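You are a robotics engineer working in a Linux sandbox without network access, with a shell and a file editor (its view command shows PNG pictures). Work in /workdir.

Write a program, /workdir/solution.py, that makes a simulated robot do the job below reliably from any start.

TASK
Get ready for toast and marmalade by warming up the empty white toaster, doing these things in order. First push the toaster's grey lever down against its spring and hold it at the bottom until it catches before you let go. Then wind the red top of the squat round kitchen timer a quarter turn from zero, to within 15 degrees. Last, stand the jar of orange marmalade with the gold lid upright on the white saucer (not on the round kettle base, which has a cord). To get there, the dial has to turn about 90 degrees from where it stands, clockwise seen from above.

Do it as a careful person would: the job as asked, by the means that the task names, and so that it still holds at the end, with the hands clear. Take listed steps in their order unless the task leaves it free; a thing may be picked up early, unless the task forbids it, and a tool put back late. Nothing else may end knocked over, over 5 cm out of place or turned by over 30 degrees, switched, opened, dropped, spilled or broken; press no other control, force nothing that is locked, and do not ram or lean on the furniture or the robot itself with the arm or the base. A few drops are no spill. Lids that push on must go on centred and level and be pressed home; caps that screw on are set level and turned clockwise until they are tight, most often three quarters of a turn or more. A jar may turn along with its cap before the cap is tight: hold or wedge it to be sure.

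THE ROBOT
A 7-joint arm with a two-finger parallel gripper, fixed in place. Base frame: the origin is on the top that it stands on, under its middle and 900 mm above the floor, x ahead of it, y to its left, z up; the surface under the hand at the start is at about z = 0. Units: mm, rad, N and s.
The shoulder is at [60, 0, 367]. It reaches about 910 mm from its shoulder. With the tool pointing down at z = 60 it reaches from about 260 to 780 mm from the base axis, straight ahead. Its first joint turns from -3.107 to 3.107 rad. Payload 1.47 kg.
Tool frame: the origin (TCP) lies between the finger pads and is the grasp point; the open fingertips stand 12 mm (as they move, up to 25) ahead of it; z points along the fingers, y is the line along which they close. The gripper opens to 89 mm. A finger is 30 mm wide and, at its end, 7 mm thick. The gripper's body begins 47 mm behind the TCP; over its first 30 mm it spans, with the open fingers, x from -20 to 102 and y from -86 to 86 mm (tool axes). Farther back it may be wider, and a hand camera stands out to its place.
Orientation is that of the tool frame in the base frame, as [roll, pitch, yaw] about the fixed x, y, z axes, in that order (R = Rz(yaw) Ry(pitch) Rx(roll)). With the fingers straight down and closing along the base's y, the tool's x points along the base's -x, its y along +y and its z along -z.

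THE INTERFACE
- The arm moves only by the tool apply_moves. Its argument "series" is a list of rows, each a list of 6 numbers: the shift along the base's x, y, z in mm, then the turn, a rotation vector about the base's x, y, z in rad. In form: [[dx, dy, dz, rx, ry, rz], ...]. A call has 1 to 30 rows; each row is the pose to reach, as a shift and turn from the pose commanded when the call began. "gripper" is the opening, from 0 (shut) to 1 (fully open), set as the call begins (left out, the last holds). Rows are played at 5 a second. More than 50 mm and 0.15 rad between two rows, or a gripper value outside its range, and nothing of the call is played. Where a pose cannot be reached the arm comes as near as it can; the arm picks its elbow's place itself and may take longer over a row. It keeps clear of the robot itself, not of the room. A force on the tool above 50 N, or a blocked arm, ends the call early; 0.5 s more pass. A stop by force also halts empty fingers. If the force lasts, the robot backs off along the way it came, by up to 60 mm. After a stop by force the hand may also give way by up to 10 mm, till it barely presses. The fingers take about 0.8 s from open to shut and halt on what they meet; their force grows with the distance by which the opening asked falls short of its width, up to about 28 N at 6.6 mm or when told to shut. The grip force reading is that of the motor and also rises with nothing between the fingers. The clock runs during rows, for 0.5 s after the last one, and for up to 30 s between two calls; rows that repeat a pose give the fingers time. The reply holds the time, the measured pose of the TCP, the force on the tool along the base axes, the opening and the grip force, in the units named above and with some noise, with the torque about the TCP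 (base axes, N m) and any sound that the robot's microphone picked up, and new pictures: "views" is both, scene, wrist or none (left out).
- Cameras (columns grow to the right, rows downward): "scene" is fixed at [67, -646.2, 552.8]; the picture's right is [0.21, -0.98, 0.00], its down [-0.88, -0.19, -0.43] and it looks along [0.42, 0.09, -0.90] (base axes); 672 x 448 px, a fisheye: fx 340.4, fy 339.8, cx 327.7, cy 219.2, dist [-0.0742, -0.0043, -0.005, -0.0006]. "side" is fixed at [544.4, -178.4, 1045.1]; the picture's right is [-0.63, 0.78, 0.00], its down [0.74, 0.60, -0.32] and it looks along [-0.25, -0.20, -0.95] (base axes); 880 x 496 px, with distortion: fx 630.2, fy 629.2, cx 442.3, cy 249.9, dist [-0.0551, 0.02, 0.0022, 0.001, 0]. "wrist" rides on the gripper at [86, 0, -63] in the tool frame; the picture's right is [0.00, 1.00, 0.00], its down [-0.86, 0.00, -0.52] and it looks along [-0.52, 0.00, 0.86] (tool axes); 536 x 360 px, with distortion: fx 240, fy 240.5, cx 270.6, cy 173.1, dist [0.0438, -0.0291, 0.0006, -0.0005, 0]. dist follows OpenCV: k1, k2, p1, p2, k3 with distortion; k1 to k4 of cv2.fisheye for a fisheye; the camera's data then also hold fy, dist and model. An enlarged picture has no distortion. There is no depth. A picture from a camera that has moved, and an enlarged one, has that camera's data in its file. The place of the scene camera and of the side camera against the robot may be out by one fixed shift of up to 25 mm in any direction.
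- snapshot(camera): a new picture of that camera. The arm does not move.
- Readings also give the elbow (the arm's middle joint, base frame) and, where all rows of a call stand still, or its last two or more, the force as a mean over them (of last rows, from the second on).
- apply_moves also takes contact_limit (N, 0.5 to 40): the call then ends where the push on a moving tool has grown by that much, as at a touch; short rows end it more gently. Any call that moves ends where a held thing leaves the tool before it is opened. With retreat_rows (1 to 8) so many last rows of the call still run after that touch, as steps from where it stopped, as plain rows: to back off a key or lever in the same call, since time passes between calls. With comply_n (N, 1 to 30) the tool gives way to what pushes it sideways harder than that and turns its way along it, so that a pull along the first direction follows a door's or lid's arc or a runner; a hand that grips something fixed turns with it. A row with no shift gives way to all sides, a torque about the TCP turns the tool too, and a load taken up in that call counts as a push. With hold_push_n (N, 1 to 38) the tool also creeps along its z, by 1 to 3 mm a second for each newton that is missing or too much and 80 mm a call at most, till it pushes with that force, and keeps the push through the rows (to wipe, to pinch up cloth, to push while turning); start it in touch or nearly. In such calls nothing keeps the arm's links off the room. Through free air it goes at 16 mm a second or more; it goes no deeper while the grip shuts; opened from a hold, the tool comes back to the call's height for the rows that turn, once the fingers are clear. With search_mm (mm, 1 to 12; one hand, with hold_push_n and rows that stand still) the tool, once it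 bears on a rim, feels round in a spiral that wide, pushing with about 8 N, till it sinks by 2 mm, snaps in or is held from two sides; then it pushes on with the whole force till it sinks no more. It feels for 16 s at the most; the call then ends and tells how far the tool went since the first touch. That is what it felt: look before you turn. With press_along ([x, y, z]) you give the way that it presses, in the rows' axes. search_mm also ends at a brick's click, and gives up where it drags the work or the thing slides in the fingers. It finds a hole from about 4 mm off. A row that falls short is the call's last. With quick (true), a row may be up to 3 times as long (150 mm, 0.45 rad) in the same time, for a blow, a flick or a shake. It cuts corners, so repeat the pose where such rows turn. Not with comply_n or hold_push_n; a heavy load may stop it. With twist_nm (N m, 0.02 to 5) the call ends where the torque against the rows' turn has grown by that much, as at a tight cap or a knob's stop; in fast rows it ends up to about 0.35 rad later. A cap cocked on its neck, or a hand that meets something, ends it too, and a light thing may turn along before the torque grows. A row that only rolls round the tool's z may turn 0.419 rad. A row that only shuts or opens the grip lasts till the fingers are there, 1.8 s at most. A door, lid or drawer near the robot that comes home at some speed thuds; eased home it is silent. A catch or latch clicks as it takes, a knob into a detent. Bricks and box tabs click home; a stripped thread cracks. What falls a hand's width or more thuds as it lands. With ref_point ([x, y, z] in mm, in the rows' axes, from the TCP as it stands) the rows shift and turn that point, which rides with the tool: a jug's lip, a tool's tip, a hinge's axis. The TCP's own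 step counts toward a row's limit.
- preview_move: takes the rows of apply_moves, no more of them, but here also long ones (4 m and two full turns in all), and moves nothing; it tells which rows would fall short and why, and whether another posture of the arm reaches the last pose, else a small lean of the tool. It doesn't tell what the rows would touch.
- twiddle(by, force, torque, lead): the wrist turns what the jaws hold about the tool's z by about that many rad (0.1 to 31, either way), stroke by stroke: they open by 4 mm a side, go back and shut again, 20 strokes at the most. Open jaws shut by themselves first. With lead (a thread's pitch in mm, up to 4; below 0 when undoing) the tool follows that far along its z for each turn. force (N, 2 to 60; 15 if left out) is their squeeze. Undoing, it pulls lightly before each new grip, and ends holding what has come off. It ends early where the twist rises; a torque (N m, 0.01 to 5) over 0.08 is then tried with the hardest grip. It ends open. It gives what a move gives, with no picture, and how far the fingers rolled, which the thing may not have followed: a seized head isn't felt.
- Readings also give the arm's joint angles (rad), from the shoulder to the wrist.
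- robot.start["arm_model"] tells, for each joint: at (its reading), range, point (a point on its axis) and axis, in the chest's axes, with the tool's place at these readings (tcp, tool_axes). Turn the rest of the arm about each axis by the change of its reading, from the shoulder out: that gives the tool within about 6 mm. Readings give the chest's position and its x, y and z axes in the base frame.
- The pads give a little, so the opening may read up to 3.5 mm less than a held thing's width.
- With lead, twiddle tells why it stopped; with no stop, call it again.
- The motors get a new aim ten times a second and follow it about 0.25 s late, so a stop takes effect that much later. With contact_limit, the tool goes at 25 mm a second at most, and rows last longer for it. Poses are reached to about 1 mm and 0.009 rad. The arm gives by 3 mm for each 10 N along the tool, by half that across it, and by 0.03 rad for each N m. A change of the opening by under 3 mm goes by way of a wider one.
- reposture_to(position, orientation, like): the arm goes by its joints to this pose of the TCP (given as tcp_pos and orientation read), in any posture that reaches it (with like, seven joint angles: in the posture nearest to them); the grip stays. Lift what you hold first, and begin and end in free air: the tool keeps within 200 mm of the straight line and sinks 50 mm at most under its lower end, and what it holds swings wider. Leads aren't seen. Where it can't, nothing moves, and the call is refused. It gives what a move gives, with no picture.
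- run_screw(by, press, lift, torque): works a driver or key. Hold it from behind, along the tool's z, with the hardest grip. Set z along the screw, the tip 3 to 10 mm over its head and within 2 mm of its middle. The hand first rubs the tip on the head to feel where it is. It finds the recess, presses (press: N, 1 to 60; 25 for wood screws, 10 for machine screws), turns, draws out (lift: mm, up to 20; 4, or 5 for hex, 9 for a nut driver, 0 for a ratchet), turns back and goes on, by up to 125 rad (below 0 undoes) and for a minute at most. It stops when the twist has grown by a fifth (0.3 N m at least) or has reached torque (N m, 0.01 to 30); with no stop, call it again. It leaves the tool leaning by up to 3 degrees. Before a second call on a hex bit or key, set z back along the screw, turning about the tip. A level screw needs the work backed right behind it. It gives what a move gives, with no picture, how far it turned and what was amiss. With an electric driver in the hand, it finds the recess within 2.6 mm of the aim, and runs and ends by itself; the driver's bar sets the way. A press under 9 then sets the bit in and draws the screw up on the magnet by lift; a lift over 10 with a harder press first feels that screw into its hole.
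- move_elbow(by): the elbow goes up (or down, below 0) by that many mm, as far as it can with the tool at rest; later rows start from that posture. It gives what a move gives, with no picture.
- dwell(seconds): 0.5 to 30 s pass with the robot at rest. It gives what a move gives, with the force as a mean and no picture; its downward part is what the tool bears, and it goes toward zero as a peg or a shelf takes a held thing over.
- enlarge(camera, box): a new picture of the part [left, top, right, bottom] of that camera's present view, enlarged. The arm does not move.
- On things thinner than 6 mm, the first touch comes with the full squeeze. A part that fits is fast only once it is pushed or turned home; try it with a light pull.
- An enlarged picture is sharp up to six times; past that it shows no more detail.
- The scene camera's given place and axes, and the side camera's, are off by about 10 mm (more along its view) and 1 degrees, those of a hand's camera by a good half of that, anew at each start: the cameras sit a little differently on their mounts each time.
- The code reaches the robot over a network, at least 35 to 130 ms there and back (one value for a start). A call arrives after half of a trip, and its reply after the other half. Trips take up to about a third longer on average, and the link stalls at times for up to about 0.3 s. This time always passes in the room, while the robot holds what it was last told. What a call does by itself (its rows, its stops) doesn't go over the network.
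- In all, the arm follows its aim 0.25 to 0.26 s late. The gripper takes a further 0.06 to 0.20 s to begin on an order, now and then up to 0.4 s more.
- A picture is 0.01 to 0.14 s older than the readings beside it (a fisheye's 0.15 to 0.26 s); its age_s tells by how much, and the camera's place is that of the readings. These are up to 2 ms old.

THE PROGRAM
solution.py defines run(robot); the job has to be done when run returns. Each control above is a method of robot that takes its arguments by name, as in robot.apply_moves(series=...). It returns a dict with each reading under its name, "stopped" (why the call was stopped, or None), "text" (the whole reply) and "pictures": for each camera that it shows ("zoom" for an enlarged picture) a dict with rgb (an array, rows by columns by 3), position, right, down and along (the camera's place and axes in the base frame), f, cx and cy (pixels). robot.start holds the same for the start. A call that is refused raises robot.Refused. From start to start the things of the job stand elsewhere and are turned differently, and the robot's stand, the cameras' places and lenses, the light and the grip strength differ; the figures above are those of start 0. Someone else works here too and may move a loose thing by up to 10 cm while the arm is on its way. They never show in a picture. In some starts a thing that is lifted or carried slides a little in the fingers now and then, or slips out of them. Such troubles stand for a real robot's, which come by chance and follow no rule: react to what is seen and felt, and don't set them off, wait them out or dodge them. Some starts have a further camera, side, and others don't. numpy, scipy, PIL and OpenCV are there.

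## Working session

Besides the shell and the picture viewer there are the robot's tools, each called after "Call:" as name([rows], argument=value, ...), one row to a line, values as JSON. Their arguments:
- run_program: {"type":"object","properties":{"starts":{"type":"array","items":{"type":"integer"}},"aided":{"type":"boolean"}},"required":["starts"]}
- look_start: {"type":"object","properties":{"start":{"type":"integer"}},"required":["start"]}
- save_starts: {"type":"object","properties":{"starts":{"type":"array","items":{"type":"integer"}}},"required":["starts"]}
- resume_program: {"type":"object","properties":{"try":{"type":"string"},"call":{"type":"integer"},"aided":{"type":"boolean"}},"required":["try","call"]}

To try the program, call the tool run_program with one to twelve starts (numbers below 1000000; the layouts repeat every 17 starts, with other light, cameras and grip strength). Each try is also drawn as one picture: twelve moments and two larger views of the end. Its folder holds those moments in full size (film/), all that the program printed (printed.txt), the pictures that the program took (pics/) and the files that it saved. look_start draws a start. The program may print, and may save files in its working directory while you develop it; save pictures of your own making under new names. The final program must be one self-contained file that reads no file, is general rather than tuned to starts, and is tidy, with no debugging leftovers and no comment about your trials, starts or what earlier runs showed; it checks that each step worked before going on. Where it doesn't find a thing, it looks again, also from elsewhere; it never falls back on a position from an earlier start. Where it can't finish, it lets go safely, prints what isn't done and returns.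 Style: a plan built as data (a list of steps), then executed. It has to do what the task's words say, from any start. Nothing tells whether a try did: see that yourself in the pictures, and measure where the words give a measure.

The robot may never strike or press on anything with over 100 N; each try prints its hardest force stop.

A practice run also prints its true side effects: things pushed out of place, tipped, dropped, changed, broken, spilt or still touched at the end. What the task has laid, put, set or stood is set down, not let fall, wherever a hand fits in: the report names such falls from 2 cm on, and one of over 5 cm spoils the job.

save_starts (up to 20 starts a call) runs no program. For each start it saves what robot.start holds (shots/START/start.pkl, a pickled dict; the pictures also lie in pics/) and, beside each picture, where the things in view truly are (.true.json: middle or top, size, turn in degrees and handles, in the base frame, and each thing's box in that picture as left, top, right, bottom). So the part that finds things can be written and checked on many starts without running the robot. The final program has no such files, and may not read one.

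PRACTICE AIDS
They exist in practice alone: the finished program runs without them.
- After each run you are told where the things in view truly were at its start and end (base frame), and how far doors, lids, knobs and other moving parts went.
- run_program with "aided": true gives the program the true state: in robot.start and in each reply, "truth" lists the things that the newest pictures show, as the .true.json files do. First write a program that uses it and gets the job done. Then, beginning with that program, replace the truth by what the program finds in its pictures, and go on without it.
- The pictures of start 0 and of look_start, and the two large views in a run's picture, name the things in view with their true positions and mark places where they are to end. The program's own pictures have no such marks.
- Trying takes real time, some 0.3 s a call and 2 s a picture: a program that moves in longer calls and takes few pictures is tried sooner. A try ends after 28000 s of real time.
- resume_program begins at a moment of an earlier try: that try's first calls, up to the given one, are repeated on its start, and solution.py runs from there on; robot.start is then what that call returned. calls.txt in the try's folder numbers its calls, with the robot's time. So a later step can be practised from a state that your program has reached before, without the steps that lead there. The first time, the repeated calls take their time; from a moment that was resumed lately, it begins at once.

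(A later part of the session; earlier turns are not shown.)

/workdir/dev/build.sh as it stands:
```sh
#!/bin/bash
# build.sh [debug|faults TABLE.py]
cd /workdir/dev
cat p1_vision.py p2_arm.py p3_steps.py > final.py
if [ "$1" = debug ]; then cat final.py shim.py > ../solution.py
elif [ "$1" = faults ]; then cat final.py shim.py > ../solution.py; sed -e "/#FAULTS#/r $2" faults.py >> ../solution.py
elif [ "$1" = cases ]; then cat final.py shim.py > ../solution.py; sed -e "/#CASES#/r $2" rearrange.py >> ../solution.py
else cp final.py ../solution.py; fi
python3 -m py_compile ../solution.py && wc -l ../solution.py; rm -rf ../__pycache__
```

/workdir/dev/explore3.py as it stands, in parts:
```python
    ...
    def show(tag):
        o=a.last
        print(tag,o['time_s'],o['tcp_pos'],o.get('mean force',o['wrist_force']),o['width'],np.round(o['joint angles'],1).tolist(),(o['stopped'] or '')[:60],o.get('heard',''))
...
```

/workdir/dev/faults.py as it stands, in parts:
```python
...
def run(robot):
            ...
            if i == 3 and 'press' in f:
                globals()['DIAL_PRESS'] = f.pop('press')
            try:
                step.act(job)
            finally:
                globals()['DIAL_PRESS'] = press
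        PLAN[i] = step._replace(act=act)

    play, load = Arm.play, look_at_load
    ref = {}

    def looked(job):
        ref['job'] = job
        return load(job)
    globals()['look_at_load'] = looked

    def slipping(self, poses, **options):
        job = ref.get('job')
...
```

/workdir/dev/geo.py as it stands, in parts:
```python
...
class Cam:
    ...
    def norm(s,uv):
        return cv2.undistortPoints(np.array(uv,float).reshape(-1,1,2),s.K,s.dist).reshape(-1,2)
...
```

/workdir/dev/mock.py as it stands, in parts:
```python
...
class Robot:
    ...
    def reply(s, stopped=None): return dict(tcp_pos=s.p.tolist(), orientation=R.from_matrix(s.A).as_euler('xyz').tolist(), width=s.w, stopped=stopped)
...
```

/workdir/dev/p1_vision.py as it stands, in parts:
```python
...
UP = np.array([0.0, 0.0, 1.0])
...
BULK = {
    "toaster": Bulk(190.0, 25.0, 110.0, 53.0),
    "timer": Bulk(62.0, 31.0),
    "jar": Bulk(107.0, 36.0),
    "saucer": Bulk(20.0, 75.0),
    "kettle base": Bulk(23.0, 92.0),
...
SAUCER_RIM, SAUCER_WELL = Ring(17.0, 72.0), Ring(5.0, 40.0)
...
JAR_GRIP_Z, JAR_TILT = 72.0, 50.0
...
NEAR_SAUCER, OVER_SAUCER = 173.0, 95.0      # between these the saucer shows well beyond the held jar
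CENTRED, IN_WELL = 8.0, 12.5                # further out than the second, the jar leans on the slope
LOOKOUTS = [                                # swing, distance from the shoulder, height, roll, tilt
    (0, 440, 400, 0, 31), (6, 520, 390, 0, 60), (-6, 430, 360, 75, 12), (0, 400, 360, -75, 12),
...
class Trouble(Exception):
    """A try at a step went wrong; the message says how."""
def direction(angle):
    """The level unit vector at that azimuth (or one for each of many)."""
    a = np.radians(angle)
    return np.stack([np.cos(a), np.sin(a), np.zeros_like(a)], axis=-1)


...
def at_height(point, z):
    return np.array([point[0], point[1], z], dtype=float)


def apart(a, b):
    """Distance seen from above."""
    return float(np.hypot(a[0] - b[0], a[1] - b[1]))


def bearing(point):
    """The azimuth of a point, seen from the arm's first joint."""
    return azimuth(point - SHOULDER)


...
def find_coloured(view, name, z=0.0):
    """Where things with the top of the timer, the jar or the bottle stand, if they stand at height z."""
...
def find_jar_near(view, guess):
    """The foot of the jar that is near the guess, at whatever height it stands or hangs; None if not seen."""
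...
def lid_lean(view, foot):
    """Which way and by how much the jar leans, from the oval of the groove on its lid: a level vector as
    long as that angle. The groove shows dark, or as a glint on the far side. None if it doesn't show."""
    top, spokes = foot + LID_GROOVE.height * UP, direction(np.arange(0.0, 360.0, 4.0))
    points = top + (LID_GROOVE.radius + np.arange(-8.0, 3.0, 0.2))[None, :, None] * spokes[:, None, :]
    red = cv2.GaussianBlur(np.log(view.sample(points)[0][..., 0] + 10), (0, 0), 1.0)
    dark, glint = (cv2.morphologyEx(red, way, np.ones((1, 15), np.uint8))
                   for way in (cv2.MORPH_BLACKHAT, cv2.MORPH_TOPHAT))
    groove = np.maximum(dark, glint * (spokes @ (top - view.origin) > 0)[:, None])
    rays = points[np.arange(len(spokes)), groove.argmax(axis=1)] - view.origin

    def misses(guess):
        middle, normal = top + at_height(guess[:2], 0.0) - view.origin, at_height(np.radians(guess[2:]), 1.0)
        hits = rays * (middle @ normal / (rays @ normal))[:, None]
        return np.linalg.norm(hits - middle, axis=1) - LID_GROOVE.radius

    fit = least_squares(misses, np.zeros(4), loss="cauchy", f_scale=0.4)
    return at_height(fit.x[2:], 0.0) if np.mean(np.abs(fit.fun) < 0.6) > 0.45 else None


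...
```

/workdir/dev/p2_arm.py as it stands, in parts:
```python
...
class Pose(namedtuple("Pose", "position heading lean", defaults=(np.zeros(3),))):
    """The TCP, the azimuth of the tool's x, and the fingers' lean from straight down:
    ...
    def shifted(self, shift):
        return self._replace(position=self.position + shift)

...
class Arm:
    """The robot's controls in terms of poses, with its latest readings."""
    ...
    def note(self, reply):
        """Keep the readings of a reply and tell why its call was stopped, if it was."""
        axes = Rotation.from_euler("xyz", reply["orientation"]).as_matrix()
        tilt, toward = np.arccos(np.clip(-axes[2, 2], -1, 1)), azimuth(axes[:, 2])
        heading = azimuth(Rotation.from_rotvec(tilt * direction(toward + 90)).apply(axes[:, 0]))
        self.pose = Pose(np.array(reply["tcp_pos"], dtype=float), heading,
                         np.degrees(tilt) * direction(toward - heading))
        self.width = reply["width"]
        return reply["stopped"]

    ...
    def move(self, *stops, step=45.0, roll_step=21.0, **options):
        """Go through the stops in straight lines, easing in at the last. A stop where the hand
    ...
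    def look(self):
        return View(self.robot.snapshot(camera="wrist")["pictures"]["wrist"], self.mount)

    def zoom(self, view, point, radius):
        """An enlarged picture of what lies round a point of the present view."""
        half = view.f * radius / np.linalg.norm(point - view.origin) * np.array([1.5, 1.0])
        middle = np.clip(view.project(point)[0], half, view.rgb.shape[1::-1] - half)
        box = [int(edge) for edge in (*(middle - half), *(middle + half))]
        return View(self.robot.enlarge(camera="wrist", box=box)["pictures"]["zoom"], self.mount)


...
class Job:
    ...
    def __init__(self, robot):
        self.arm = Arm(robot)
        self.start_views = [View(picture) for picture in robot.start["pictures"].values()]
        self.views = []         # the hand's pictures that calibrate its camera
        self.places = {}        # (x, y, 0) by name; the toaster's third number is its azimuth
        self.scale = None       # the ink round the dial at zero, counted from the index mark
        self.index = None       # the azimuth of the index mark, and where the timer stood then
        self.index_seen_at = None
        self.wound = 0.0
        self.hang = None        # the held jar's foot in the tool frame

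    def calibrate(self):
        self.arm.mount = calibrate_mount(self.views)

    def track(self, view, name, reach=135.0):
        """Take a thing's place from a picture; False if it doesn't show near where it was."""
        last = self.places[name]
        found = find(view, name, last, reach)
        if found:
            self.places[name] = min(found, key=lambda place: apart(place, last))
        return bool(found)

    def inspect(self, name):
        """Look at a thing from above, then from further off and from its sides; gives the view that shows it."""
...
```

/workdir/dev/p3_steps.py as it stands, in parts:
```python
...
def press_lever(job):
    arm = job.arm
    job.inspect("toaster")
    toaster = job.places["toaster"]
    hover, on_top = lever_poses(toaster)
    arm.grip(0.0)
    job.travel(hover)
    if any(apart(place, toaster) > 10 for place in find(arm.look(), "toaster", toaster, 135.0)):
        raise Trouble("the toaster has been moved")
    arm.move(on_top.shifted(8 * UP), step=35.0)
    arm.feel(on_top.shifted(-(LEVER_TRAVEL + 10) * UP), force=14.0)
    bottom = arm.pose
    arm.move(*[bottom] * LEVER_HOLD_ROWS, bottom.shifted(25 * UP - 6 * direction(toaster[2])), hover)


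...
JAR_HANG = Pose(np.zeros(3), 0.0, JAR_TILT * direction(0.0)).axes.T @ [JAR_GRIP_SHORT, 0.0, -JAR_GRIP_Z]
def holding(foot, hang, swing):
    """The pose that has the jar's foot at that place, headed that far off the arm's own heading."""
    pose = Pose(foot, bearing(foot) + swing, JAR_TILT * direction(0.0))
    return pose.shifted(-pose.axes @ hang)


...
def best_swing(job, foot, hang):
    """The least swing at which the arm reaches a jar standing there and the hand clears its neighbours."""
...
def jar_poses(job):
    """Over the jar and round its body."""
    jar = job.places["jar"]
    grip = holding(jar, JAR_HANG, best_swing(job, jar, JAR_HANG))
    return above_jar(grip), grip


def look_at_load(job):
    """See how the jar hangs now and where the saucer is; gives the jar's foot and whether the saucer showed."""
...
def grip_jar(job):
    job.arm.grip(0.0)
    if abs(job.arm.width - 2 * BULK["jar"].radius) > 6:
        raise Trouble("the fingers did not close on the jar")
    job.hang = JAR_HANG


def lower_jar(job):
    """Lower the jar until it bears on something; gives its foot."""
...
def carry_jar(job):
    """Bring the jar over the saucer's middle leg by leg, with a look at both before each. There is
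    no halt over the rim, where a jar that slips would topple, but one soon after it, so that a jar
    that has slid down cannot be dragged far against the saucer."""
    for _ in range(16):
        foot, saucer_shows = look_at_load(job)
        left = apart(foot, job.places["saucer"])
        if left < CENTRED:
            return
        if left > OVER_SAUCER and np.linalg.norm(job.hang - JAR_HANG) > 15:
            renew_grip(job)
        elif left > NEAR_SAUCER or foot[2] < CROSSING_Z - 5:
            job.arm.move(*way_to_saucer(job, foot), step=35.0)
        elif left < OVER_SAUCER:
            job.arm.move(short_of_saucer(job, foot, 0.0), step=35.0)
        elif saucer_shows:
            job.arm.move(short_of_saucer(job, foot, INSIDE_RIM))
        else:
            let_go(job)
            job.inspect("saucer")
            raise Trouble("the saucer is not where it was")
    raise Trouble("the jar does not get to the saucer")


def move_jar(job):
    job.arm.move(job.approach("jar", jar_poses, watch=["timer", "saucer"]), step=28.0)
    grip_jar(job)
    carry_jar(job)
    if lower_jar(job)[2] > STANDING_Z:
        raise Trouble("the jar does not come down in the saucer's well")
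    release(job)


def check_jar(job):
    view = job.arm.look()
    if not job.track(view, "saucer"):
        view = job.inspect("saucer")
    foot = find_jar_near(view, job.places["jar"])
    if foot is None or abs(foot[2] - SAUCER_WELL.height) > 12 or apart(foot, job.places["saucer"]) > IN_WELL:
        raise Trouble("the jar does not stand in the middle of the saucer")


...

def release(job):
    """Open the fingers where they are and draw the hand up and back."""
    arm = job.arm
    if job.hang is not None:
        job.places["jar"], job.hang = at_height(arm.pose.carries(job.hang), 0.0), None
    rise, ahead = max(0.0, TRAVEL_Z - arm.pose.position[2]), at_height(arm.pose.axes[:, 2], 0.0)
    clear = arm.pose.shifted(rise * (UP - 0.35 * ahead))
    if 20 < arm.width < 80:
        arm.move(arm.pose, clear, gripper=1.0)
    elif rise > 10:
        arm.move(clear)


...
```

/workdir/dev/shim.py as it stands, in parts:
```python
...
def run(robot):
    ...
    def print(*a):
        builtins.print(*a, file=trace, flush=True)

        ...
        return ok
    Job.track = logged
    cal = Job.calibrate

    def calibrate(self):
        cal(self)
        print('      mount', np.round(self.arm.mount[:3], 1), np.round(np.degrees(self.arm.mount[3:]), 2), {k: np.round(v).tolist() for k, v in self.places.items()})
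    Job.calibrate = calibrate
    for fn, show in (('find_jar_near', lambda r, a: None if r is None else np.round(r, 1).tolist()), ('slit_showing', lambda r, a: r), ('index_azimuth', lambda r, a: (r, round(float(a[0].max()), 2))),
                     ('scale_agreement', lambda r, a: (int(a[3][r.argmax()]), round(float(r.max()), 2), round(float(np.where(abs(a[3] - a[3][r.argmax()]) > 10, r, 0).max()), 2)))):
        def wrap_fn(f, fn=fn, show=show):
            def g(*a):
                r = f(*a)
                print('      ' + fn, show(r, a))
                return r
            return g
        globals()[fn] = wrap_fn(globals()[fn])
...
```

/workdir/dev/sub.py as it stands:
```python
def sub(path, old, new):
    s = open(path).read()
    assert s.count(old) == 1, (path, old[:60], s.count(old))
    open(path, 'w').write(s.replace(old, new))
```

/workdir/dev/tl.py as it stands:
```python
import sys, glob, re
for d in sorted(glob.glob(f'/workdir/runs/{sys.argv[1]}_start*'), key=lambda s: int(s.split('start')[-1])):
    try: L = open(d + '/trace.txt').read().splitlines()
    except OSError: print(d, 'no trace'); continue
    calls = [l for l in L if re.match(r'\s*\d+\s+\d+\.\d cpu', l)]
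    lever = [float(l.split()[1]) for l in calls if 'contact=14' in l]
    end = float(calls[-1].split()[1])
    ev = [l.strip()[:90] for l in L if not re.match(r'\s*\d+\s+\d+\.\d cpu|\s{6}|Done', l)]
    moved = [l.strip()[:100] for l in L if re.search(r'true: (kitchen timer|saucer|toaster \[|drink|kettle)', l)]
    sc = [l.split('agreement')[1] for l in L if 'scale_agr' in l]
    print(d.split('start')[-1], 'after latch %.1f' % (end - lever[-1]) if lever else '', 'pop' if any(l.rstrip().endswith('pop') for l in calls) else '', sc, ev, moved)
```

```bash
cd /workdir/dev && python3 - <<'EOF'
from sub import sub
P='p1_vision.py'
sub(P, 'np.arange(-8.0, 3.0, 0.2)', 'np.arange(-7.0, 4.5, 0.2)')
sub(P, 'np.ones((1, 15), np.uint8))\n', 'np.ones((1, 11), np.uint8))\n')
sub(P, '''CENTRED, IN_WELL = 8.0, 12.5                # further out than the second, the jar leans on the slope
''', '''CENTRED, ON_SAUCER = 8.0, 20.0              # of its lid over the saucer's middle: as aimed for, and at most
LEVEL, UPRIGHT = 3.2, 12.0                  # its lean: more than flat in the saucer's well, and at most
TOASTING_S, RESEATING_S = 47.0, 14.0        # how long the lever stays down, and a jar takes to stand anew
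''')
P='p2_arm.py'
sub(P, '''        self.width = reply["width"]
''', '''        self.width, self.time = reply["width"], reply["time_s"]
''')
sub(P, '''        self.wound = 0.0
        self.hang = None        # the held jar's foot in the tool frame
''', '''        self.wound = 0.0
        self.latched_at = None
        self.hang = None        # the held jar's foot in the tool frame
        self.lean = np.zeros(3)  # the standing jar's, as a level vector as long as that angle
''')
P='p3_steps.py'
sub(P, '''    bottom = arm.pose
''', '''    bottom, job.latched_at = arm.pose, arm.time
''')
sub(P, '''    """Over the jar and round its body."""
    jar = job.places["jar"]
    grip = holding(jar, JAR_HANG, best_swing(job, jar, JAR_HANG))
''', '''    """Over the jar and round its body. The hand leans along with a jar that leans, so as to right it."""
    jar = job.places["jar"]
    grip = holding(jar, JAR_HANG, best_swing(job, jar, JAR_HANG))
    grip = Pose(grip.position - (BULK["jar"].height - JAR_GRIP_Z) * np.radians(job.lean), grip.heading,
                grip.lean - job.lean @ direction(grip.heading) * direction(0.0))
''')
sub(P, '''    job.hang = JAR_HANG


''', '''    job.hang, job.lean = JAR_HANG, np.zeros(3)


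''')
sub(P, '''    for _ in range(16):
        foot, saucer_shows = look_at_load(job)
        left = apart(foot, job.places["saucer"])
        if left < CENTRED:
''', '''    for legs in range(16):
        foot, saucer_shows = look_at_load(job)
        left = apart(foot, job.places["saucer"])
        if legs and left < CENTRED:
''')
sub(P, '''    release(job)


def check_jar(job):
    view = job.arm.look()
    if not job.track(view, "saucer"):
        view = job.inspect("saucer")
    foot = find_jar_near(view, job.places["jar"])
    if foot is None or abs(foot[2] - SAUCER_WELL.height) > 12 or apart(foot, job.places["saucer"]) > IN_WELL:
        raise Trouble("the jar does not stand in the middle of the saucer")
''', '''    release(job, back=1.5)


def check_jar(job):
    """See aslant that the jar is on the saucer and how it stands. One that leans a little,
    on the slope round the well, is stood anew if the toaster leaves time for that."""
    view = job.arm.look()
    if not job.track(view, "saucer"):
        view = job.inspect("saucer")
    close = job.arm.zoom(view, job.places["saucer"] + 75 * UP, 85.0)
    feet = [foot for foot in find_coloured(close, "jar", SAUCER_WELL.height)
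            if apart(foot, job.places["saucer"]) < ON_SAUCER]
    if not feet:
        raise Trouble("the jar does not stand on the saucer")
    job.places["jar"], job.lean = at_height(feet[0], 0.0), lid_lean(close, feet[0])
    lean, in_time = np.linalg.norm(job.lean), job.arm.time + RESEATING_S < job.latched_at + TOASTING_S
    if lean > (LEVEL if in_time else UPRIGHT):
        raise Trouble(f"the jar leans by {lean:.0f} degrees")
    if lean > LEVEL:
        print(f"The jar is left leaning by {lean:.0f} degrees.")
''')
sub(P, '''def release(job):
''', '''def release(job, back=0.35):
''')
sub(P, "(UP - 0.35 * ahead)", "(UP - back * ahead)")
P='p1_vision.py'
sub(P, "The groove shows dark, or as a glint on the far side. None if it doesn't show.", "The groove shows dark, or as a glint on the far side. Zero if none shows.")
sub(P, "> 0.45 else None", "> 0.45 else np.zeros(3)")
EOF
grep -n "BULK\[\"jar\"\].height\|SAUCER_WELL" p3_steps.py; sed -n '/^class Job/,/def calibrate/p' p2_arm.py
```

```text
233:    grip = Pose(grip.position - (BULK["jar"].height - JAR_GRIP_Z) * np.radians(job.lean), grip.heading,
362:    feet = [foot for foot in find_coloured(close, "jar", SAUCER_WELL.height)
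class Job:
    """The arm and the latest knowledge of the things."""

    def __init__(self, robot):
        self.arm = Arm(robot)
        self.start_views = [View(picture) for picture in robot.start["pictures"].values()]
        self.views = []         # the hand's pictures that calibrate its camera
        self.places = {}        # (x, y, 0) by name; the toaster's third number is its azimuth
        self.scale = None       # the ink round the dial at zero, counted from the index mark
        self.index = None       # the azimuth of the index mark, and where the timer stood then
        self.index_seen_at = None
        self.wound = 0.0
        self.latched_at = None
        self.hang = None        # the held jar's foot in the tool frame
        self.lean = np.zeros(3)  # the standing jar's, as a level vector as long as that angle

    def calibrate(self):
```

```bash
cd /workdir/dev && python3 - <<'EOF'
from sub import sub
P='p3_steps.py'
sub(P, '''    feet = [foot for foot in find_coloured(close, "jar", SAUCER_WELL.height)
''', '''    feet = [foot for each in (close, view) for foot in find_coloured(each, "jar", SAUCER_WELL.height)
''')
P='p2_arm.py'
sub(P, '''        self.views = []         # the hand's pictures that calibrate its camera
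        self.places = {}        # (x, y, 0) by name; the toaster's third number is its azimuth
        self.scale = None       # the ink round the dial at zero, counted from the index mark
        self.index = None       # the azimuth of the index mark, and where the timer stood then
        self.index_seen_at = None
        self.wound = 0.0
        self.latched_at = None
        self.hang = None        # the held jar's foot in the tool frame
        self.lean = np.zeros(3)  # the standing jar's, as a level vector as long as that angle
''', '''        self.views = []             # the hand's pictures that calibrate its camera
        self.places = {}            # (x, y, 0) by name; the toaster's third number is its azimuth
        self.latched_at = None      # the time at which the lever was pushed down
        self.scale = None           # the ink round the dial at zero, counted from the index mark
        self.index = None           # the azimuth of the index mark
        self.index_seen_at = None   # where the timer stood then
        self.wound = 0.0            # how far the dial has been turned
        self.hang = None            # the held jar's foot in the tool frame
        self.lean = np.zeros(3)     # of the standing jar: a level vector as long as that angle
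''')
sub('faults.py', '''    play, load = Arm.play, look_at_load
''', '''    lj = lower_jar

    def lowered(job):
        if f.get('offset') and apart(job.arm.pose.position, job.places['saucer']) < 30:
            d, a = f['offset'].pop(0)
            print('      FAULT offset', d, a)
            job.arm.move(job.arm.pose.shifted(d * direction(bearing(job.places['saucer']) + a)))
            job.latched_at += 1.1
        return lj(job)
    globals()['lower_jar'] = lowered
    play, load = Arm.play, look_at_load
''')
sub('shim.py', "('slit_showing', lambda r, a: r),", "('slit_showing', lambda r, a: r), ('lid_lean', lambda r, a: np.round(r[:2], 1).tolist()),")
EOF
cat > table4.py <<'EOF'
FAULTS = {
    0: dict(offset=[(25, 180)]), 1: dict(offset=[(27, 180)]), 5: dict(offset=[(22, 0)]), 6: dict(offset=[(26, -90)]),
    8: dict(offset=[(22, 130)]), 10: dict(offset=[(26, -140)]), 12: dict(offset=[(24, 170), (24, 170)]), 16: dict(offset=[(22, -30)]),
}
EOF
./build.sh faults table4.py
```

```text
1325 ../solution.py
```

Call:
run_program(starts=[0,1,5,6,8,10,12,16], aided=true)

```text
start 0: the program ran to its end; ended at 102 s after 95 calls; force stops 0; side effects: none; picture: runs/020_start0/film.png
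truly, at the start (base frame, mm): toaster lever middle [666.0, -393.0, 120.0], slid to -0.0 (shut 0.0, open 58.0); dial middle [279.0, -235.0, 48.0], turned to 0.0 degrees (shut 0.0, open 355.0); orange marmalade jar middle [283.0, -456.0, 52.0], turned -156.0 degrees; saucer middle [561.0, -588.0, 10.0], turned 45.0 degrees; lid middle [283.0, -455.0, 100.0], turned -156.0 degrees; drink bottle cap middle [349.0, -26.0, 195.0], turned -93.0 degrees; kitchen timer middle [279.0, -235.0, 17.0], turned 43.0 degrees
truly, at the end (base frame, mm): toaster lever middle [666.0, -393.0, 120.0], slid to -0.0 (shut 0.0, open 58.0); dial middle [279.0, -235.0, 48.0], turned to 89.4 degrees (shut 0.0, open 355.0); orange marmalade jar middle [560.0, -586.0, 57.0], turned -141.0 degrees; saucer middle [560.0, -586.0, 10.0], turned 45.0 degrees; lid middle [560.0, -586.0, 105.0], turned -141.0 degrees; toaster cancel button middle [591.0, -446.0, 52.0], slid to -0.0 (shut 0.0, open 4.0); browning dial middle [572.0, -387.0, 52.0], turned to 0.0 degrees (shut 0.0, open 270.0); kettle base middle [469.0, -359.0, 12.0], turned -83.0 degrees; toaster middle [707.0, -382.0, 89.0], turned -75.0 degrees; kitchen timer middle [279.0, -235.0, 17.0], turned 44.0 degrees; kettle cord middle [653.0, -167.0, 96.0]; toaster cord middle [815.0, -291.0, 161.0]; oregano jar lid middle [487.0, -48.0, 78.0], turned -53.0 degrees; thyme jar lid middle [507.0, -34.0, 130.0], turned -53.0 degrees
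truly, parts that move: toaster lever slides from 0 (shut) to 58 (open) mm: -0 at the start, -0 to 57.9 on the way, -0 at the end; dial turns from 0 (shut) to 355 (open) degrees: 0 at the start, 0 to 93.7 on the way, 89.4 at the end; browning dial turns from 0 (shut) to 270 (open) degrees: 0 at the start, 0 to 0 on the way, 0 at the end; toaster cancel button slides from 0 (shut) to 4 (open) mm: -0 at the start, -0 to -0 on the way, -0 at the end
      FAULT offset 25 180
Trying to stand the jar on the saucer: the jar does not come down in the saucer's well

start 1: the program ran to its end; ended at 108 s after 95 calls; force stops 0; side effects: none; picture: runs/020_start1/film.png
truly, at the start (base frame, mm): toaster lever middle [737.0, -463.0, 120.0], slid to -0.0 (shut 0.0, open 58.0); dial middle [270.0, -317.0, 48.0], turned to 0.0 degrees (shut 0.0, open 355.0); orange marmalade jar middle [317.0, -500.0, 52.0], turned 52.0 degrees; saucer middle [573.0, -672.0, 10.0], turned -45.0 degrees; drink bottle cap middle [419.0, -97.0, 195.0], turned -93.0 degrees; drink bottle middle [419.0, -97.0, 102.0], turned -93.0 degrees; thyme jar lid middle [577.0, -104.0, 130.0], turned -53.0 degrees; cloves jar lid middle [542.0, -58.0, 130.0], turned -53.0 degrees; chilli jar lid middle [507.0, -12.0, 130.0], turned -53.0 degrees; oregano jar lid middle [558.0, -119.0, 78.0], turned -53.0 degrees; cumin jar lid middle [523.0, -73.0, 78.0], turned -53.0 degrees; paprika jar lid middle [488.0, -26.0, 78.0], turned -53.0 degrees; thyme jar middle [605.0, -83.0, 106.0], turned -53.0 degrees; cloves jar middle [570.0, -37.0, 106.0], turned -53.0 degrees; garlic jar lid middle [389.0, 54.0, 114.0], turned -47.0 degrees; mustard powder box middle [502.0, 118.0, 254.0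], turned -73.0 degrees
truly, at the end (base frame, mm): toaster lever middle [737.0, -463.0, 120.0], slid to -0.0 (shut 0.0, open 58.0); dial middle [269.0, -319.0, 48.0], turned to 87.3 degrees (shut 0.0, open 355.0); orange marmalade jar middle [572.0, -672.0, 57.0], turned 65.0 degrees; saucer middle [572.0, -670.0, 10.0], turned -45.0 degrees; lid middle [572.0, -672.0, 105.0], turned 65.0 degrees; toaster cancel button middle [661.0, -517.0, 52.0], slid to -0.0 (shut 0.0, open 4.0); kettle base middle [540.0, -429.0, 12.0], turned -83.0 degrees; browning dial middle [643.0, -458.0, 52.0], turned to 0.0 degrees (shut 0.0, open 270.0); toaster middle [778.0, -452.0, 89.0], turned -75.0 degrees; kitchen timer middle [269.0, -319.0, 17.0], turned -66.0 degrees; kettle cord middle [724.0, -237.0, 96.0]; toaster cord middle [886.0, -361.0, 161.0]
truly, parts that move: toaster lever slides from 0 (shut) to 58 (open) mm: -0 at the start, -0 to 58 on the way, -0 at the end; dial turns from 0 (shut) to 355 (open) degrees: 0 at the start, 0 to 91.6 on the way, 87.3 at the end; browning dial turns from 0 (shut) to 270 (open) degrees: 0 at the start, 0 to 0 on the way, 0 at the end; toaster cancel button slides from 0 (shut) to 4 (open) mm: -0 at the start, -0 to -0 on the way, -0 at the end
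      FAULT offset 27 180
Trying to stand the jar on the saucer: the jar does not come down in the saucer's well

start 5: the program ran to its end; ended at 97 s after 88 calls; force stops 0; side effects: none; picture: runs/020_start5/film.png
truly, at the start (base frame, mm): toaster lever middle [701.0, -428.0, 120.0], slid to -0.0 (shut 0.0, open 58.0); dial middle [317.0, -501.0, 48.0], turned to 0.0 degrees (shut 0.0, open 355.0); orange marmalade jar middle [404.0, -580.0, 52.0], turned -142.0 degrees; saucer middle [537.0, -636.0, 10.0], turned -45.0 degrees; lid middle [404.0, -580.0, 100.0], turned -142.0 degrees; kitchen timer middle [316.0, -501.0, 18.0], turned -126.0 degrees; drink bottle cap middle [384.0, -62.0, 195.0], turned -93.0 degrees
truly, at the end (base frame, mm): toaster lever middle [702.0, -428.0, 62.0], slid to 57.7 (shut 0.0, open 58.0); dial middle [318.0, -504.0, 48.0], turned to 85.3 degrees (shut 0.0, open 355.0); orange marmalade jar middle [539.0, -638.0, 57.0], turned -133.0 degrees; saucer middle [538.0, -637.0, 10.0], turned -45.0 degrees; lid middle [539.0, -638.0, 105.0], turned -133.0 degrees; kitchen timer middle [318.0, -504.0, 18.0], turned -131.0 degrees; toaster cancel button middle [626.0, -482.0, 52.0], slid to -0.0 (shut 0.0, open 4.0); kettle base middle [504.0, -394.0, 12.0], turned -83.0 degrees; browning dial middle [607.0, -422.0, 52.0], turned to 0.0 degrees (shut 0.0, open 270.0); toaster middle [742.0, -417.0, 89.0], turned -75.0 degrees; kettle cord middle [688.0, -202.0, 96.0]; toaster cord middle [850.0, -326.0, 161.0]
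truly, parts that move: toaster lever slides from 0 (shut) to 58 (open) mm: -0 at the start, -0 to 57.9 on the way, 57.7 at the end; dial turns from 0 (shut) to 355 (open) degrees: 0 at the start, 0 to 88.5 on the way, 85.3 at the end; browning dial turns from 0 (shut) to 270 (open) degrees: 0 at the start, 0 to 0 on the way, 0 at the end; toaster cancel button slides from 0 (shut) to 4 (open) mm: -0 at the start, -0 to -0 on the way, -0 at the end
      FAULT offset 22 0
Trying to stand the jar on the saucer: the jar leans by 6 degrees

start 6: the program ran to its end; ended at 100 s after 87 calls; force stops 0; side effects: none; picture: runs/020_start6/film.png
truly, at the start (base frame, mm): toaster lever middle [666.0, -393.0, 120.0], slid to -0.0 (shut 0.0, open 58.0); dial middle [226.0, -251.0, 48.0], turned to 0.0 degrees (shut 0.0, open 355.0); orange marmalade jar middle [368.0, -523.0, 52.0], turned -45.0 degrees; saucer middle [543.0, -616.0, 10.0], turned -41.0 degrees; drink bottle cap middle [349.0, -26.0, 195.0], turned -93.0 degrees; thyme jar lid middle [507.0, -34.0, 130.0], turned -53.0 degrees; cloves jar lid middle [472.0, 13.0, 130.0], turned -53.0 degrees; chilli jar lid middle [437.0, 59.0, 130.0], turned -53.0 degrees; kettle plug middle [730.0, -128.0, 358.0], turned -45.0 degrees; mustard powder box middle [431.0, 188.0, 254.0], turned -73.0 degrees; thyme jar middle [534.0, -13.0, 106.0], turned -53.0 degrees; oregano jar lid middle [487.0, -48.0, 78.0], turned -53.0 degrees; cloves jar middle [499.0, 34.0, 106.0], turned -53.0 degrees; cumin jar lid middle [452.0, -2.0, 78.0], turned -53.0 degrees; drink bottle middle [349.0, -26.0, 102.0], turned -93.0 degrees; chilli jar middle [465.0, 80.0, 106.0], turned -53.0 degrees
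truly, at the end (base frame, mm): toaster lever middle [666.0, -393.0, 62.0], slid to 57.7 (shut 0.0, open 58.0); dial middle [224.0, -251.0, 48.0], turned to 89.4 degrees (shut 0.0, open 355.0); orange marmalade jar middle [541.0, -618.0, 57.0], turned -30.0 degrees; saucer middle [541.0, -616.0, 10.0], turned -41.0 degrees; lid middle [540.0, -617.0, 105.0], turned -30.0 degrees; toaster cancel button middle [591.0, -446.0, 52.0], slid to -0.0 (shut 0.0, open 4.0); browning dial middle [572.0, -387.0, 52.0], turned to 0.0 degrees (shut 0.0, open 270.0); kettle base middle [469.0, -358.0, 12.0], turned -83.0 degrees; toaster middle [707.0, -382.0, 89.0], turned -75.0 degrees; kitchen timer middle [224.0, -251.0, 17.0], turned -70.0 degrees; kettle cord middle [653.0, -166.0, 96.0]; toaster cord middle [815.0, -291.0, 161.0]
truly, parts that move: toaster lever slides from 0 (shut) to 58 (open) mm: -0 at the start, -0 to 57.9 on the way, 57.7 at the end; dial turns from 0 (shut) to 355 (open) degrees: 0 at the start, 0 to 92.8 on the way, 89.4 at the end; browning dial turns from 0 (shut) to 270 (open) degrees: 0 at the start, 0 to 0 on the way, 0 at the end; toaster cancel button slides from 0 (shut) to 4 (open) mm: -0 at the start, -0 to -0 on the way, -0 at the end; grill door turns from 0 (shut) to 88 (open) degrees: -0 at the start, -0 to -0 on the way, -0 at the end
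      FAULT offset 26 -90
Trying to stand the jar on the saucer: the jar does not come down in the saucer's well

start 8: the program ran to its end; ended at 105 s after 90 calls; force stops 0; side effects: none; picture: runs/020_start8/film.png
truly, at the start (base frame, mm): toaster lever middle [702.0, -428.0, 120.0], slid to -0.0 (shut 0.0, open 58.0); dial middle [253.0, -374.0, 48.0], turned to 0.0 degrees (shut 0.0, open 355.0); orange marmalade jar middle [403.0, -558.0, 52.0], turned -45.0 degrees; saucer middle [538.0, -636.0, 10.0], turned -45.0 degrees; lid middle [403.0, -558.0, 100.0], turned -45.0 degrees; kitchen timer middle [253.0, -374.0, 17.0], turned -59.0 degrees
truly, at the end (base frame, mm): toaster lever middle [702.0, -428.0, 62.0], slid to 57.7 (shut 0.0, open 58.0); dial middle [250.0, -375.0, 48.0], turned to 90.7 degrees (shut 0.0, open 355.0); orange marmalade jar middle [540.0, -627.0, 57.0], turned -43.0 degrees; saucer middle [538.0, -634.0, 10.0], turned -44.0 degrees; lid middle [540.0, -627.0, 105.0], turned -43.0 degrees; toaster cancel button middle [626.0, -481.0, 52.0], slid to -0.0 (shut 0.0, open 4.0); browning dial middle [607.0, -422.0, 52.0], turned to 0.0 degrees (shut 0.0, open 270.0); kettle base middle [504.0, -394.0, 12.0], turned -83.0 degrees; toaster middle [742.0, -417.0, 89.0], turned -75.0 degrees; kitchen timer middle [250.0, -375.0, 17.0], turned -58.0 degrees; kettle cord middle [688.0, -202.0, 96.0]; toaster cord middle [851.0, -326.0, 161.0]
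truly, parts that move: toaster lever slides from 0 (shut) to 58 (open) mm: -0 at the start, -0 to 58 on the way, 57.7 at the end; dial turns from 0 (shut) to 355 (open) degrees: 0 at the start, 0 to 94.6 on the way, 90.7 at the end; browning dial turns from 0 (shut) to 270 (open) degrees: 0 at the start, 0 to 0 on the way, 0 at the end; toaster cancel button slides from 0 (shut) to 4 (open) mm: -0 at the start, -0 to -0 on the way, -0 at the end
      FAULT offset 22 130
Trying to stand the jar on the saucer: the jar leans by 6 degrees

start 10: the program ran to its end; ended at 108 s after 95 calls; force stops 0; side effects: none; picture: runs/020_start10/film.png
truly, at the start (base frame, mm): toaster lever middle [702.0, -428.0, 120.0], slid to -0.0 (shut 0.0, open 58.0); dial middle [315.0, -514.0, 48.0], turned to 0.0 degrees (shut 0.0, open 355.0); orange marmalade jar middle [229.0, -380.0, 52.0], turned 176.0 degrees; saucer middle [538.0, -636.0, 10.0], turned -45.0 degrees; drink bottle cap middle [384.0, -61.0, 195.0], turned -93.0 degrees; lid middle [229.0, -380.0, 100.0], turned 176.0 degrees; thyme jar lid middle [542.0, -69.0, 130.0], turned -53.0 degrees; kettle base middle [504.0, -394.0, 12.0], turned -83.0 degrees; browning dial middle [607.0, -422.0, 52.0], turned to 0.0 degrees (shut 0.0, open 270.0); drink bottle middle [384.0, -61.0, 102.0], turned -93.0 degrees; oregano jar lid middle [523.0, -84.0, 78.0], turned -53.0 degrees; kettle plug middle [766.0, -163.0, 358.0], turned -45.0 degrees; cloves jar lid middle [507.0, -23.0, 130.0], turned -53.0 degrees; kettle cord middle [688.0, -202.0, 96.0]; cumin jar lid middle [488.0, -37.0, 78.0], turned -53.0 degrees; kitchen timer middle [314.0, -514.0, 18.0], turned -147.0 degrees
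truly, at the end (base frame, mm): toaster lever middle [702.0, -428.0, 120.0], slid to -0.0 (shut 0.0, open 58.0); dial middle [314.0, -515.0, 48.0], turned to 88.4 degrees (shut 0.0, open 355.0); orange marmalade jar middle [536.0, -636.0, 57.0], turned -142.0 degrees; saucer middle [536.0, -636.0, 10.0], turned -46.0 degrees; lid middle [536.0, -636.0, 105.0], turned -142.0 degrees; kitchen timer middle [314.0, -515.0, 18.0], turned -147.0 degrees; toaster cancel button middle [626.0, -481.0, 52.0], slid to -0.0 (shut 0.0, open 4.0); kettle base middle [504.0, -394.0, 12.0], turned -83.0 degrees; browning dial middle [607.0, -422.0, 52.0], turned to 0.0 degrees (shut 0.0, open 270.0); toaster middle [742.0, -417.0, 89.0], turned -75.0 degrees; kettle cord middle [688.0, -202.0, 96.0]; toaster cord middle [851.0, -326.0, 161.0]
truly, parts that move: toaster lever slides from 0 (shut) to 58 (open) mm: -0 at the start, -0 to 57.9 on the way, -0 at the end; dial turns from 0 (shut) to 355 (open) degrees: 0 at the start, 0 to 92.7 on the way, 88.4 at the end; browning dial turns from 0 (shut) to 270 (open) degrees: 0 at the start, 0 to 0 on the way, 0 at the end; toaster cancel button slides from 0 (shut) to 4 (open) mm: -0 at the start, -0 to -0 on the way, -0 at the end
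      FAULT offset 26 -140
Trying to stand the jar on the saucer: the jar does not come down in the saucer's well

start 12: the program ran to its end; ended at 100 s after 89 calls; force stops 0; side effects: none; picture: runs/020_start12/film.png
truly, at the start (base frame, mm): toaster lever middle [737.0, -463.0, 120.0], slid to -0.0 (shut 0.0, open 58.0); dial middle [275.0, -433.0, 48.0], turned to 0.0 degrees (shut 0.0, open 355.0); orange marmalade jar middle [388.0, -581.0, 52.0], turned 35.0 degrees; saucer middle [573.0, -672.0, 10.0], turned -45.0 degrees; lid middle [389.0, -580.0, 100.0], turned 35.0 degrees; kitchen timer middle [275.0, -433.0, 17.0], turned -62.0 degrees; drink bottle cap middle [419.0, -97.0, 195.0], turned -93.0 degrees
truly, at the end (base frame, mm): toaster lever middle [737.0, -463.0, 62.0], slid to 57.7 (shut 0.0, open 58.0); dial middle [275.0, -433.0, 48.0], turned to 88.5 degrees (shut 0.0, open 355.0); orange marmalade jar middle [566.0, -655.0, 59.0], turned 44.0 degrees; saucer middle [572.0, -670.0, 10.0], turned -44.0 degrees; lid middle [568.0, -660.0, 107.0], turned 44.0 degrees; kettle base middle [540.0, -429.0, 12.0], turned -83.0 degrees; browning dial middle [643.0, -458.0, 52.0], turned to 0.0 degrees (shut 0.0, open 270.0); toaster cancel button middle [661.0, -517.0, 52.0], slid to -0.0 (shut 0.0, open 4.0); kitchen timer middle [275.0, -433.0, 17.0], turned -63.0 degrees; toaster middle [778.0, -452.0, 89.0], turned -75.0 degrees; kettle cord middle [724.0, -237.0, 96.0]; drink bottle cap middle [419.0, -97.0, 195.0], turned -93.0 degrees; thyme jar lid middle [577.0, -104.0, 130.0], turned -53.0 degrees; toaster cord middle [886.0, -361.0, 161.0]
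truly, parts that move: toaster lever slides from 0 (shut) to 58 (open) mm: -0 at the start, -0 to 58 on the way, 57.7 at the end; dial turns from 0 (shut) to 355 (open) degrees: 0 at the start, 0 to 92.4 on the way, 88.5 at the end; browning dial turns from 0 (shut) to 270 (open) degrees: 0 at the start, 0 to 0 on the way, 0 at the end; toaster cancel button slides from 0 (shut) to 4 (open) mm: -0 at the start, -0 to -0 on the way, -0 at the end
      FAULT offset 24 170
Trying to stand the jar on the saucer: the jar leans by 7 degrees
      FAULT offset 24 170
The jar is left leaning by 6 degrees.

start 16: the program ran to its end; ended at 99 s after 88 calls; force stops 0; side effects: none; picture: runs/020_start16/film.png
truly, at the start (base frame, mm): toaster lever middle [737.0, -463.0, 120.0], slid to -0.0 (shut 0.0, open 58.0); dial middle [291.0, -361.0, 48.0], turned to 0.0 degrees (shut 0.0, open 355.0); orange marmalade jar middle [408.0, -591.0, 52.0], turned 124.0 degrees; saucer middle [573.0, -672.0, 10.0], turned -45.0 degrees; drink bottle cap middle [419.0, -97.0, 195.0], turned -93.0 degrees; drink bottle middle [419.0, -97.0, 102.0], turned -93.0 degrees; kitchen timer middle [291.0, -361.0, 17.0], turned 56.0 degrees; thyme jar lid middle [577.0, -105.0, 130.0], turned -53.0 degrees; lid middle [408.0, -590.0, 100.0], turned 124.0 degrees; cloves jar lid middle [542.0, -58.0, 130.0], turned -53.0 degrees
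truly, at the end (base frame, mm): toaster lever middle [737.0, -463.0, 62.0], slid to 57.7 (shut 0.0, open 58.0); dial middle [290.0, -362.0, 48.0], turned to 87.2 degrees (shut 0.0, open 355.0); orange marmalade jar middle [571.0, -672.0, 57.0], turned 133.0 degrees; saucer middle [573.0, -673.0, 10.0], turned -44.0 degrees; lid middle [571.0, -672.0, 105.0], turned 133.0 degrees; toaster cancel button middle [661.0, -517.0, 52.0], slid to -0.0 (shut 0.0, open 4.0); kettle base middle [540.0, -429.0, 12.0], turned -83.0 degrees; browning dial middle [642.0, -458.0, 52.0], turned to 0.0 degrees (shut 0.0, open 270.0); kitchen timer middle [290.0, -362.0, 17.0], turned 53.0 degrees; toaster middle [778.0, -452.0, 89.0], turned -75.0 degrees; kettle cord middle [723.0, -237.0, 96.0]; toaster cord middle [886.0, -362.0, 161.0]
truly, parts that move: toaster lever slides from 0 (shut) to 58 (open) mm: -0 at the start, -0 to 58 on the way, 57.7 at the end; dial turns from 0 (shut) to 355 (open) degrees: 0 at the start, 0 to 90.9 on the way, 87.2 at the end; browning dial turns from 0 (shut) to 270 (open) degrees: 0 at the start, 0 to 0 on the way, 0 at the end; toaster cancel button slides from 0 (shut) to 4 (open) mm: -0 at the start, -0 to -0 on the way, -0 at the end
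      FAULT offset 22 -30
Trying to stand the jar on the saucer: the jar leans by 9 degrees
```

```bash
cd /workdir/runs && python3 ../dev/tl.py 020 | cut -c1-60; for s in 8 16; do echo "== $s"; awk '/FAULT/{p=1} p' 020_start$s/trace.txt | grep -v "MISSED" | cut -c1-150; done; grep -h -A5 FAULT 020_start{0,1,6,10}/trace.txt | grep find_jar
```

```text
0 after latch 51.2 pop [' (94, 0.93, 0.19)'] ["Trying to sta
1 after latch 53.4 pop [' (93, 0.93, 0.15)'] ["Trying to sta
5 after latch 42.8  [' (88, 0.9, 0.29)'] ['Trying to stand t
6 after latch 44.1  [' (93, 0.88, 0.16)'] ["Trying to stand 
8 after latch 48.1  [' (95, 0.94, 0.12)'] ['Trying to stand 
10 after latch 54.4 pop [' (93, 0.76, 0.2)'] ["Trying to sta
12 after latch 46.6  [' (92, 0.88, 0.18)'] ['Trying to stand
16 after latch 44.2  [' (90, 0.92, 0.23)'] ['Trying to stand
== 8
      FAULT offset 22 130
 67  84.5 cpu 0.0 apply2  [535, -607, 109] err 1.0 F [-0.6, -0.8, -1.5] w 69.6 [-0.9, 1.1, -0.0, 1.5, 0.0, -0.3, 0.0]  
      true: orange marmalade jar [536.0, -634.0, 88.0] -> [541.0, -614.0, 88.0] yaw -39.0 -39.0 tilt 0
 68  86.5 cpu 0.0 apply10 contact=3.0 [535, -606, 84] err 22.4 F [0.0, -0.6, -1.2] w 69.6 [-0.9, 1.2, -0.0, 1.4, 0.0, -0.3, 0.0] stopped in row 7: the
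      true: orange marmalade jar [541.0, -614.0, 88.0] -> [541.0, -614.0, 63.0] yaw -39.0 -39.0 tilt 1
      find_jar_near [540.2, -612.8, 9.2]
      see saucer [539.7, -634.4, 0.0] [1.7, 1.6]
 70  89.0 cpu 0.0 apply6 gripper=1.0 [458, -502, 194] err 1.5 F [0.4, 0.1, -0.4] w 89.0 [-0.9, 0.6, -0.0, 2.2, 0.0, -0.5, 0.0]  
      true: orange marmalade jar [541.0, -614.0, 63.0] -> [539.0, -619.0, 59.0] yaw -39.0 -46.0 tilt 6
      see saucer [534.4, -632.1, 0.0] [-3.6, 3.9]
      lid_lean [-1.3, -6.2]
Trying to stand the jar on the saucer: the jar leans by 6 degrees
 73  90.9 cpu 0.1 repos  [518, -593, 195]  F [-0.3, 0.7, -0.1] w 89.0 [-0.9, 0.8, -0.0, 1.7, -0.0, -0.1, 0.0]  
      see saucer [536.9, -634.8, 0.0] [-1.1, 1.2]
      see jar [537.7, -624.1, 0.0] [-1.3, -5.1]
 75  92.2 cpu 0.0 apply2 gripper=1.0 [519, -594, 146] err 1.2 F [-0.2, -0.5, 0.4] w 89.0 [-0.9, 0.9, -0.0, 1.6, -0.0, -0.2, 0.0]  
      see saucer [536.6, -634.7, 0.0] [-1.4, 1.3]
      see jar [537.6, -624.0, 0.0] [-1.4, -5.0]
 77  93.8 cpu 0.0 apply4  [534, -615, 72] err 0.6 F [0.9, -0.2, -0.2] w 89.0 [-0.9, 1.2, -0.0, 1.4, -0.0, -0.2, 0.0]  
 78  95.6 cpu 0.0 apply1 gripper=0.0 [534, -615, 73] err 0.6 F [0.7, -0.7, 0.7] w 72.4 [-0.9, 1.2, -0.0, 1.4, -0.0, -0.2, 0.0]  
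      find_jar_near [537.1, -623.1, 4.5]
 80  97.1 cpu 0.1 apply2  [531, -611, 102] err 0.8 F [-0.5, 0.0, 1.4] w 68.6 [-0.9, 1.1, -0.0, 1.5, -0.0, -0.3, 0.0]  
      find_jar_near [536.9, -624.3, 2.9]
      see saucer [536.7, -633.6, 0.0] [-1.3, 0.4]
 82  98.5 cpu 0.1 apply2  [531, -612, 132] err 1.1 F [-0.8, -0.2, -1.6] w 67.6 [-0.9, 1.0, -0.0, 1.5, -0.0, -0.3, 0.0]  
      true: orange marmalade jar [538.0, -620.0, 59.0] -> [538.0, -620.0, 88.0] yaw -41.0 -41.0 tilt 5
      find_jar_near [535.8, -624.9, 33.3]
 84  99.7 cpu 0.0 apply2  [532, -620, 132] err 0.8 F [0.4, 0.2, -1.7] w 67.6 [-0.9, 1.0, -0.0, 1.5, -0.0, -0.3, 0.0]  
      true: orange marmalade jar [538.0, -621.0, 88.0] -> [539.0, -629.0, 88.0] yaw -41.0 -41.0 tilt 5
      find_jar_near [537.0, -633.2, 34.2]
 86 102.3 cpu 0.0 apply10 contact=3.0 [532, -621, 103] err 16.5 F [-1.6, 0.2, -0.2] w 67.6 [-0.9, 1.1, -0.0, 1.4, -0.0, -0.3, 0.0] stopped in row 9: t
      true: orange marmalade jar [539.0, -629.0, 88.0] -> [539.0, -630.0, 58.0] yaw -41.0 -41.0 tilt 5
      find_jar_near [537.2, -633.6, 3.3]
      see saucer [536.6, -633.6, 0.0] [-1.4, 0.4]
 88 104.7 cpu 0.0 apply5 gripper=1.0 [469, -535, 197] err 2.5 F [-1.0, -0.1, 0.5] w 88.6 [-0.9, 0.6, -0.0, 2.1, -0.0, -0.4, 0.0]  
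      true: orange marmalade jar [539.0, -630.0, 58.0] -> [540.0, -627.0, 57.0] yaw -41.0 -43.0 tilt 0
      see saucer [536.6, -633.1, 0.0] [-1.4, 0.9]
      lid_lean [-0.1, -0.3]
Done: stand the jar on the saucer.
== 16
      FAULT offset 22 -30
 67  80.9 cpu 0.0 apply2  [571, -687, 106] err 1.5 F [0.1, 1.2, -2.2] w 71.7 [-0.9, 1.5, 0.0, 0.8, -0.0, 0.1, -0.0]  
      true: orange marmalade jar [572.0, -673.0, 85.0] -> [576.0, -694.0, 84.0] yaw 131.0 131.0 tilt 0
 68  82.7 cpu 0.0 apply9 contact=3.0 [572, -687, 84] err 22.9 F [0.9, 0.6, 0.0] w 71.7 [-0.9, 1.6, 0.0, 0.6, -0.0, 0.1, -0.0] stopped in row 6: the fo
      true: orange marmalade jar [576.0, -694.0, 84.0] -> [577.0, -694.0, 62.0] yaw 131.0 131.0 tilt 1
      find_jar_near [577.2, -691.5, 10.4]
 70  85.1 cpu 0.0 apply6 gripper=1.0 [494, -585, 194] err 0.6 F [0.2, 0.0, -0.2] w 88.6 [-1.0, 0.8, 0.0, 1.8, -0.0, -0.3, -0.0]  
      true: orange marmalade jar [577.0, -694.0, 62.0] -> [576.0, -689.0, 59.0] yaw 131.0 131.0 tilt 6
      see saucer [573.7, -671.4, 0.0] [0.7, 1.6]
      lid_lean [-3.2, 8.4]
Trying to stand the jar on the saucer: the jar leans by 9 degrees
 73  86.9 cpu 0.1 repos  [560, -662, 195]  F [-0.2, 0.1, -0.1] w 88.6 [-0.9, 1.1, 0.0, 1.3, -0.0, -0.3, -0.0]  
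      see saucer [573.0, -671.3, 0.0] [-0.0, 1.7]
      see jar [576.4, -681.4, 0.0] [0.4, 7.6]
 75  88.0 cpu 0.0 apply2 gripper=1.0 [559, -660, 147] err 1.1 F [-0.3, 0.2, 0.8] w 88.6 [-0.9, 1.2, 0.0, 1.2, -0.0, -0.3, -0.0]  
      see jar [576.0, -681.5, 0.0] [-0.0, 7.5]
 77  89.5 cpu 0.1 apply4  [574, -682, 71] err 1.0 F [0.3, -0.3, 0.4] w 88.6 [-0.9, 1.7, 0.0, 0.6, -0.0, -0.1, -0.0]  
 78  91.2 cpu 0.0 apply1 gripper=0.0 [574, -682, 72] err 0.1 F [-0.5, 0.6, 0.5] w 72.5 [-0.9, 1.7, 0.0, 0.6, -0.0, -0.1, -0.0]  
      find_jar_near [577.3, -681.8, 6.3]
 80  92.4 cpu 0.1 apply2  [579, -690, 99] err 0.9 F [0.5, -0.5, -2.0] w 71.4 [-0.9, 1.6, 0.0, 0.5, -0.0, 0.2, -0.0]  
      true: orange marmalade jar [578.0, -688.0, 59.0] -> [582.0, -694.0, 85.0] yaw 132.0 132.0 tilt 4
      find_jar_near [584.5, -693.6, 32.8]
 82  93.5 cpu 0.0 apply2  [567, -668, 100] err 1.2 F [-0.3, 0.5, -1.7] w 71.4 [-0.9, 1.4, 0.0, 1.0, -0.0, -0.1, 0.0]  
      true: orange marmalade jar [582.0, -694.0, 85.0] -> [570.0, -673.0, 85.0] yaw 132.0 132.0 tilt 3
      find_jar_near [571.9, -671.5, 32.4]
 84  95.8 cpu 0.0 apply9 contact=3.0 [568, -668, 72] err 16.2 F [0.3, 0.0, -2.7] w 71.3 [-0.9, 1.5, 0.0, 0.9, -0.0, -0.1, 0.0] stopped in row 8: the f
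      true: orange marmalade jar [570.0, -672.0, 84.0] -> [571.0, -672.0, 57.0] yaw 132.0 132.0 tilt 1
      find_jar_near [571.7, -670.5, 5.5]
 86  98.3 cpu 0.0 apply6 gripper=1.0 [481, -556, 196] err 1.7 F [0.8, 0.6, -0.1] w 88.6 [-0.9, 0.7, -0.0, 2.0, -0.0, -0.4, 0.0]  
      see saucer [572.9, -670.7, 0.0] [-0.1, 2.3]
      lid_lean [-0.5, -0.8]
Done: stand the jar on the saucer.
      find_jar_near [542.4, -568.0, 11.6]
      find_jar_near [555.1, -652.2, 11.7]
      find_jar_near [522.0, -631.4, 11.5]
      find_jar_near [514.6, -631.1, 12.0]
```

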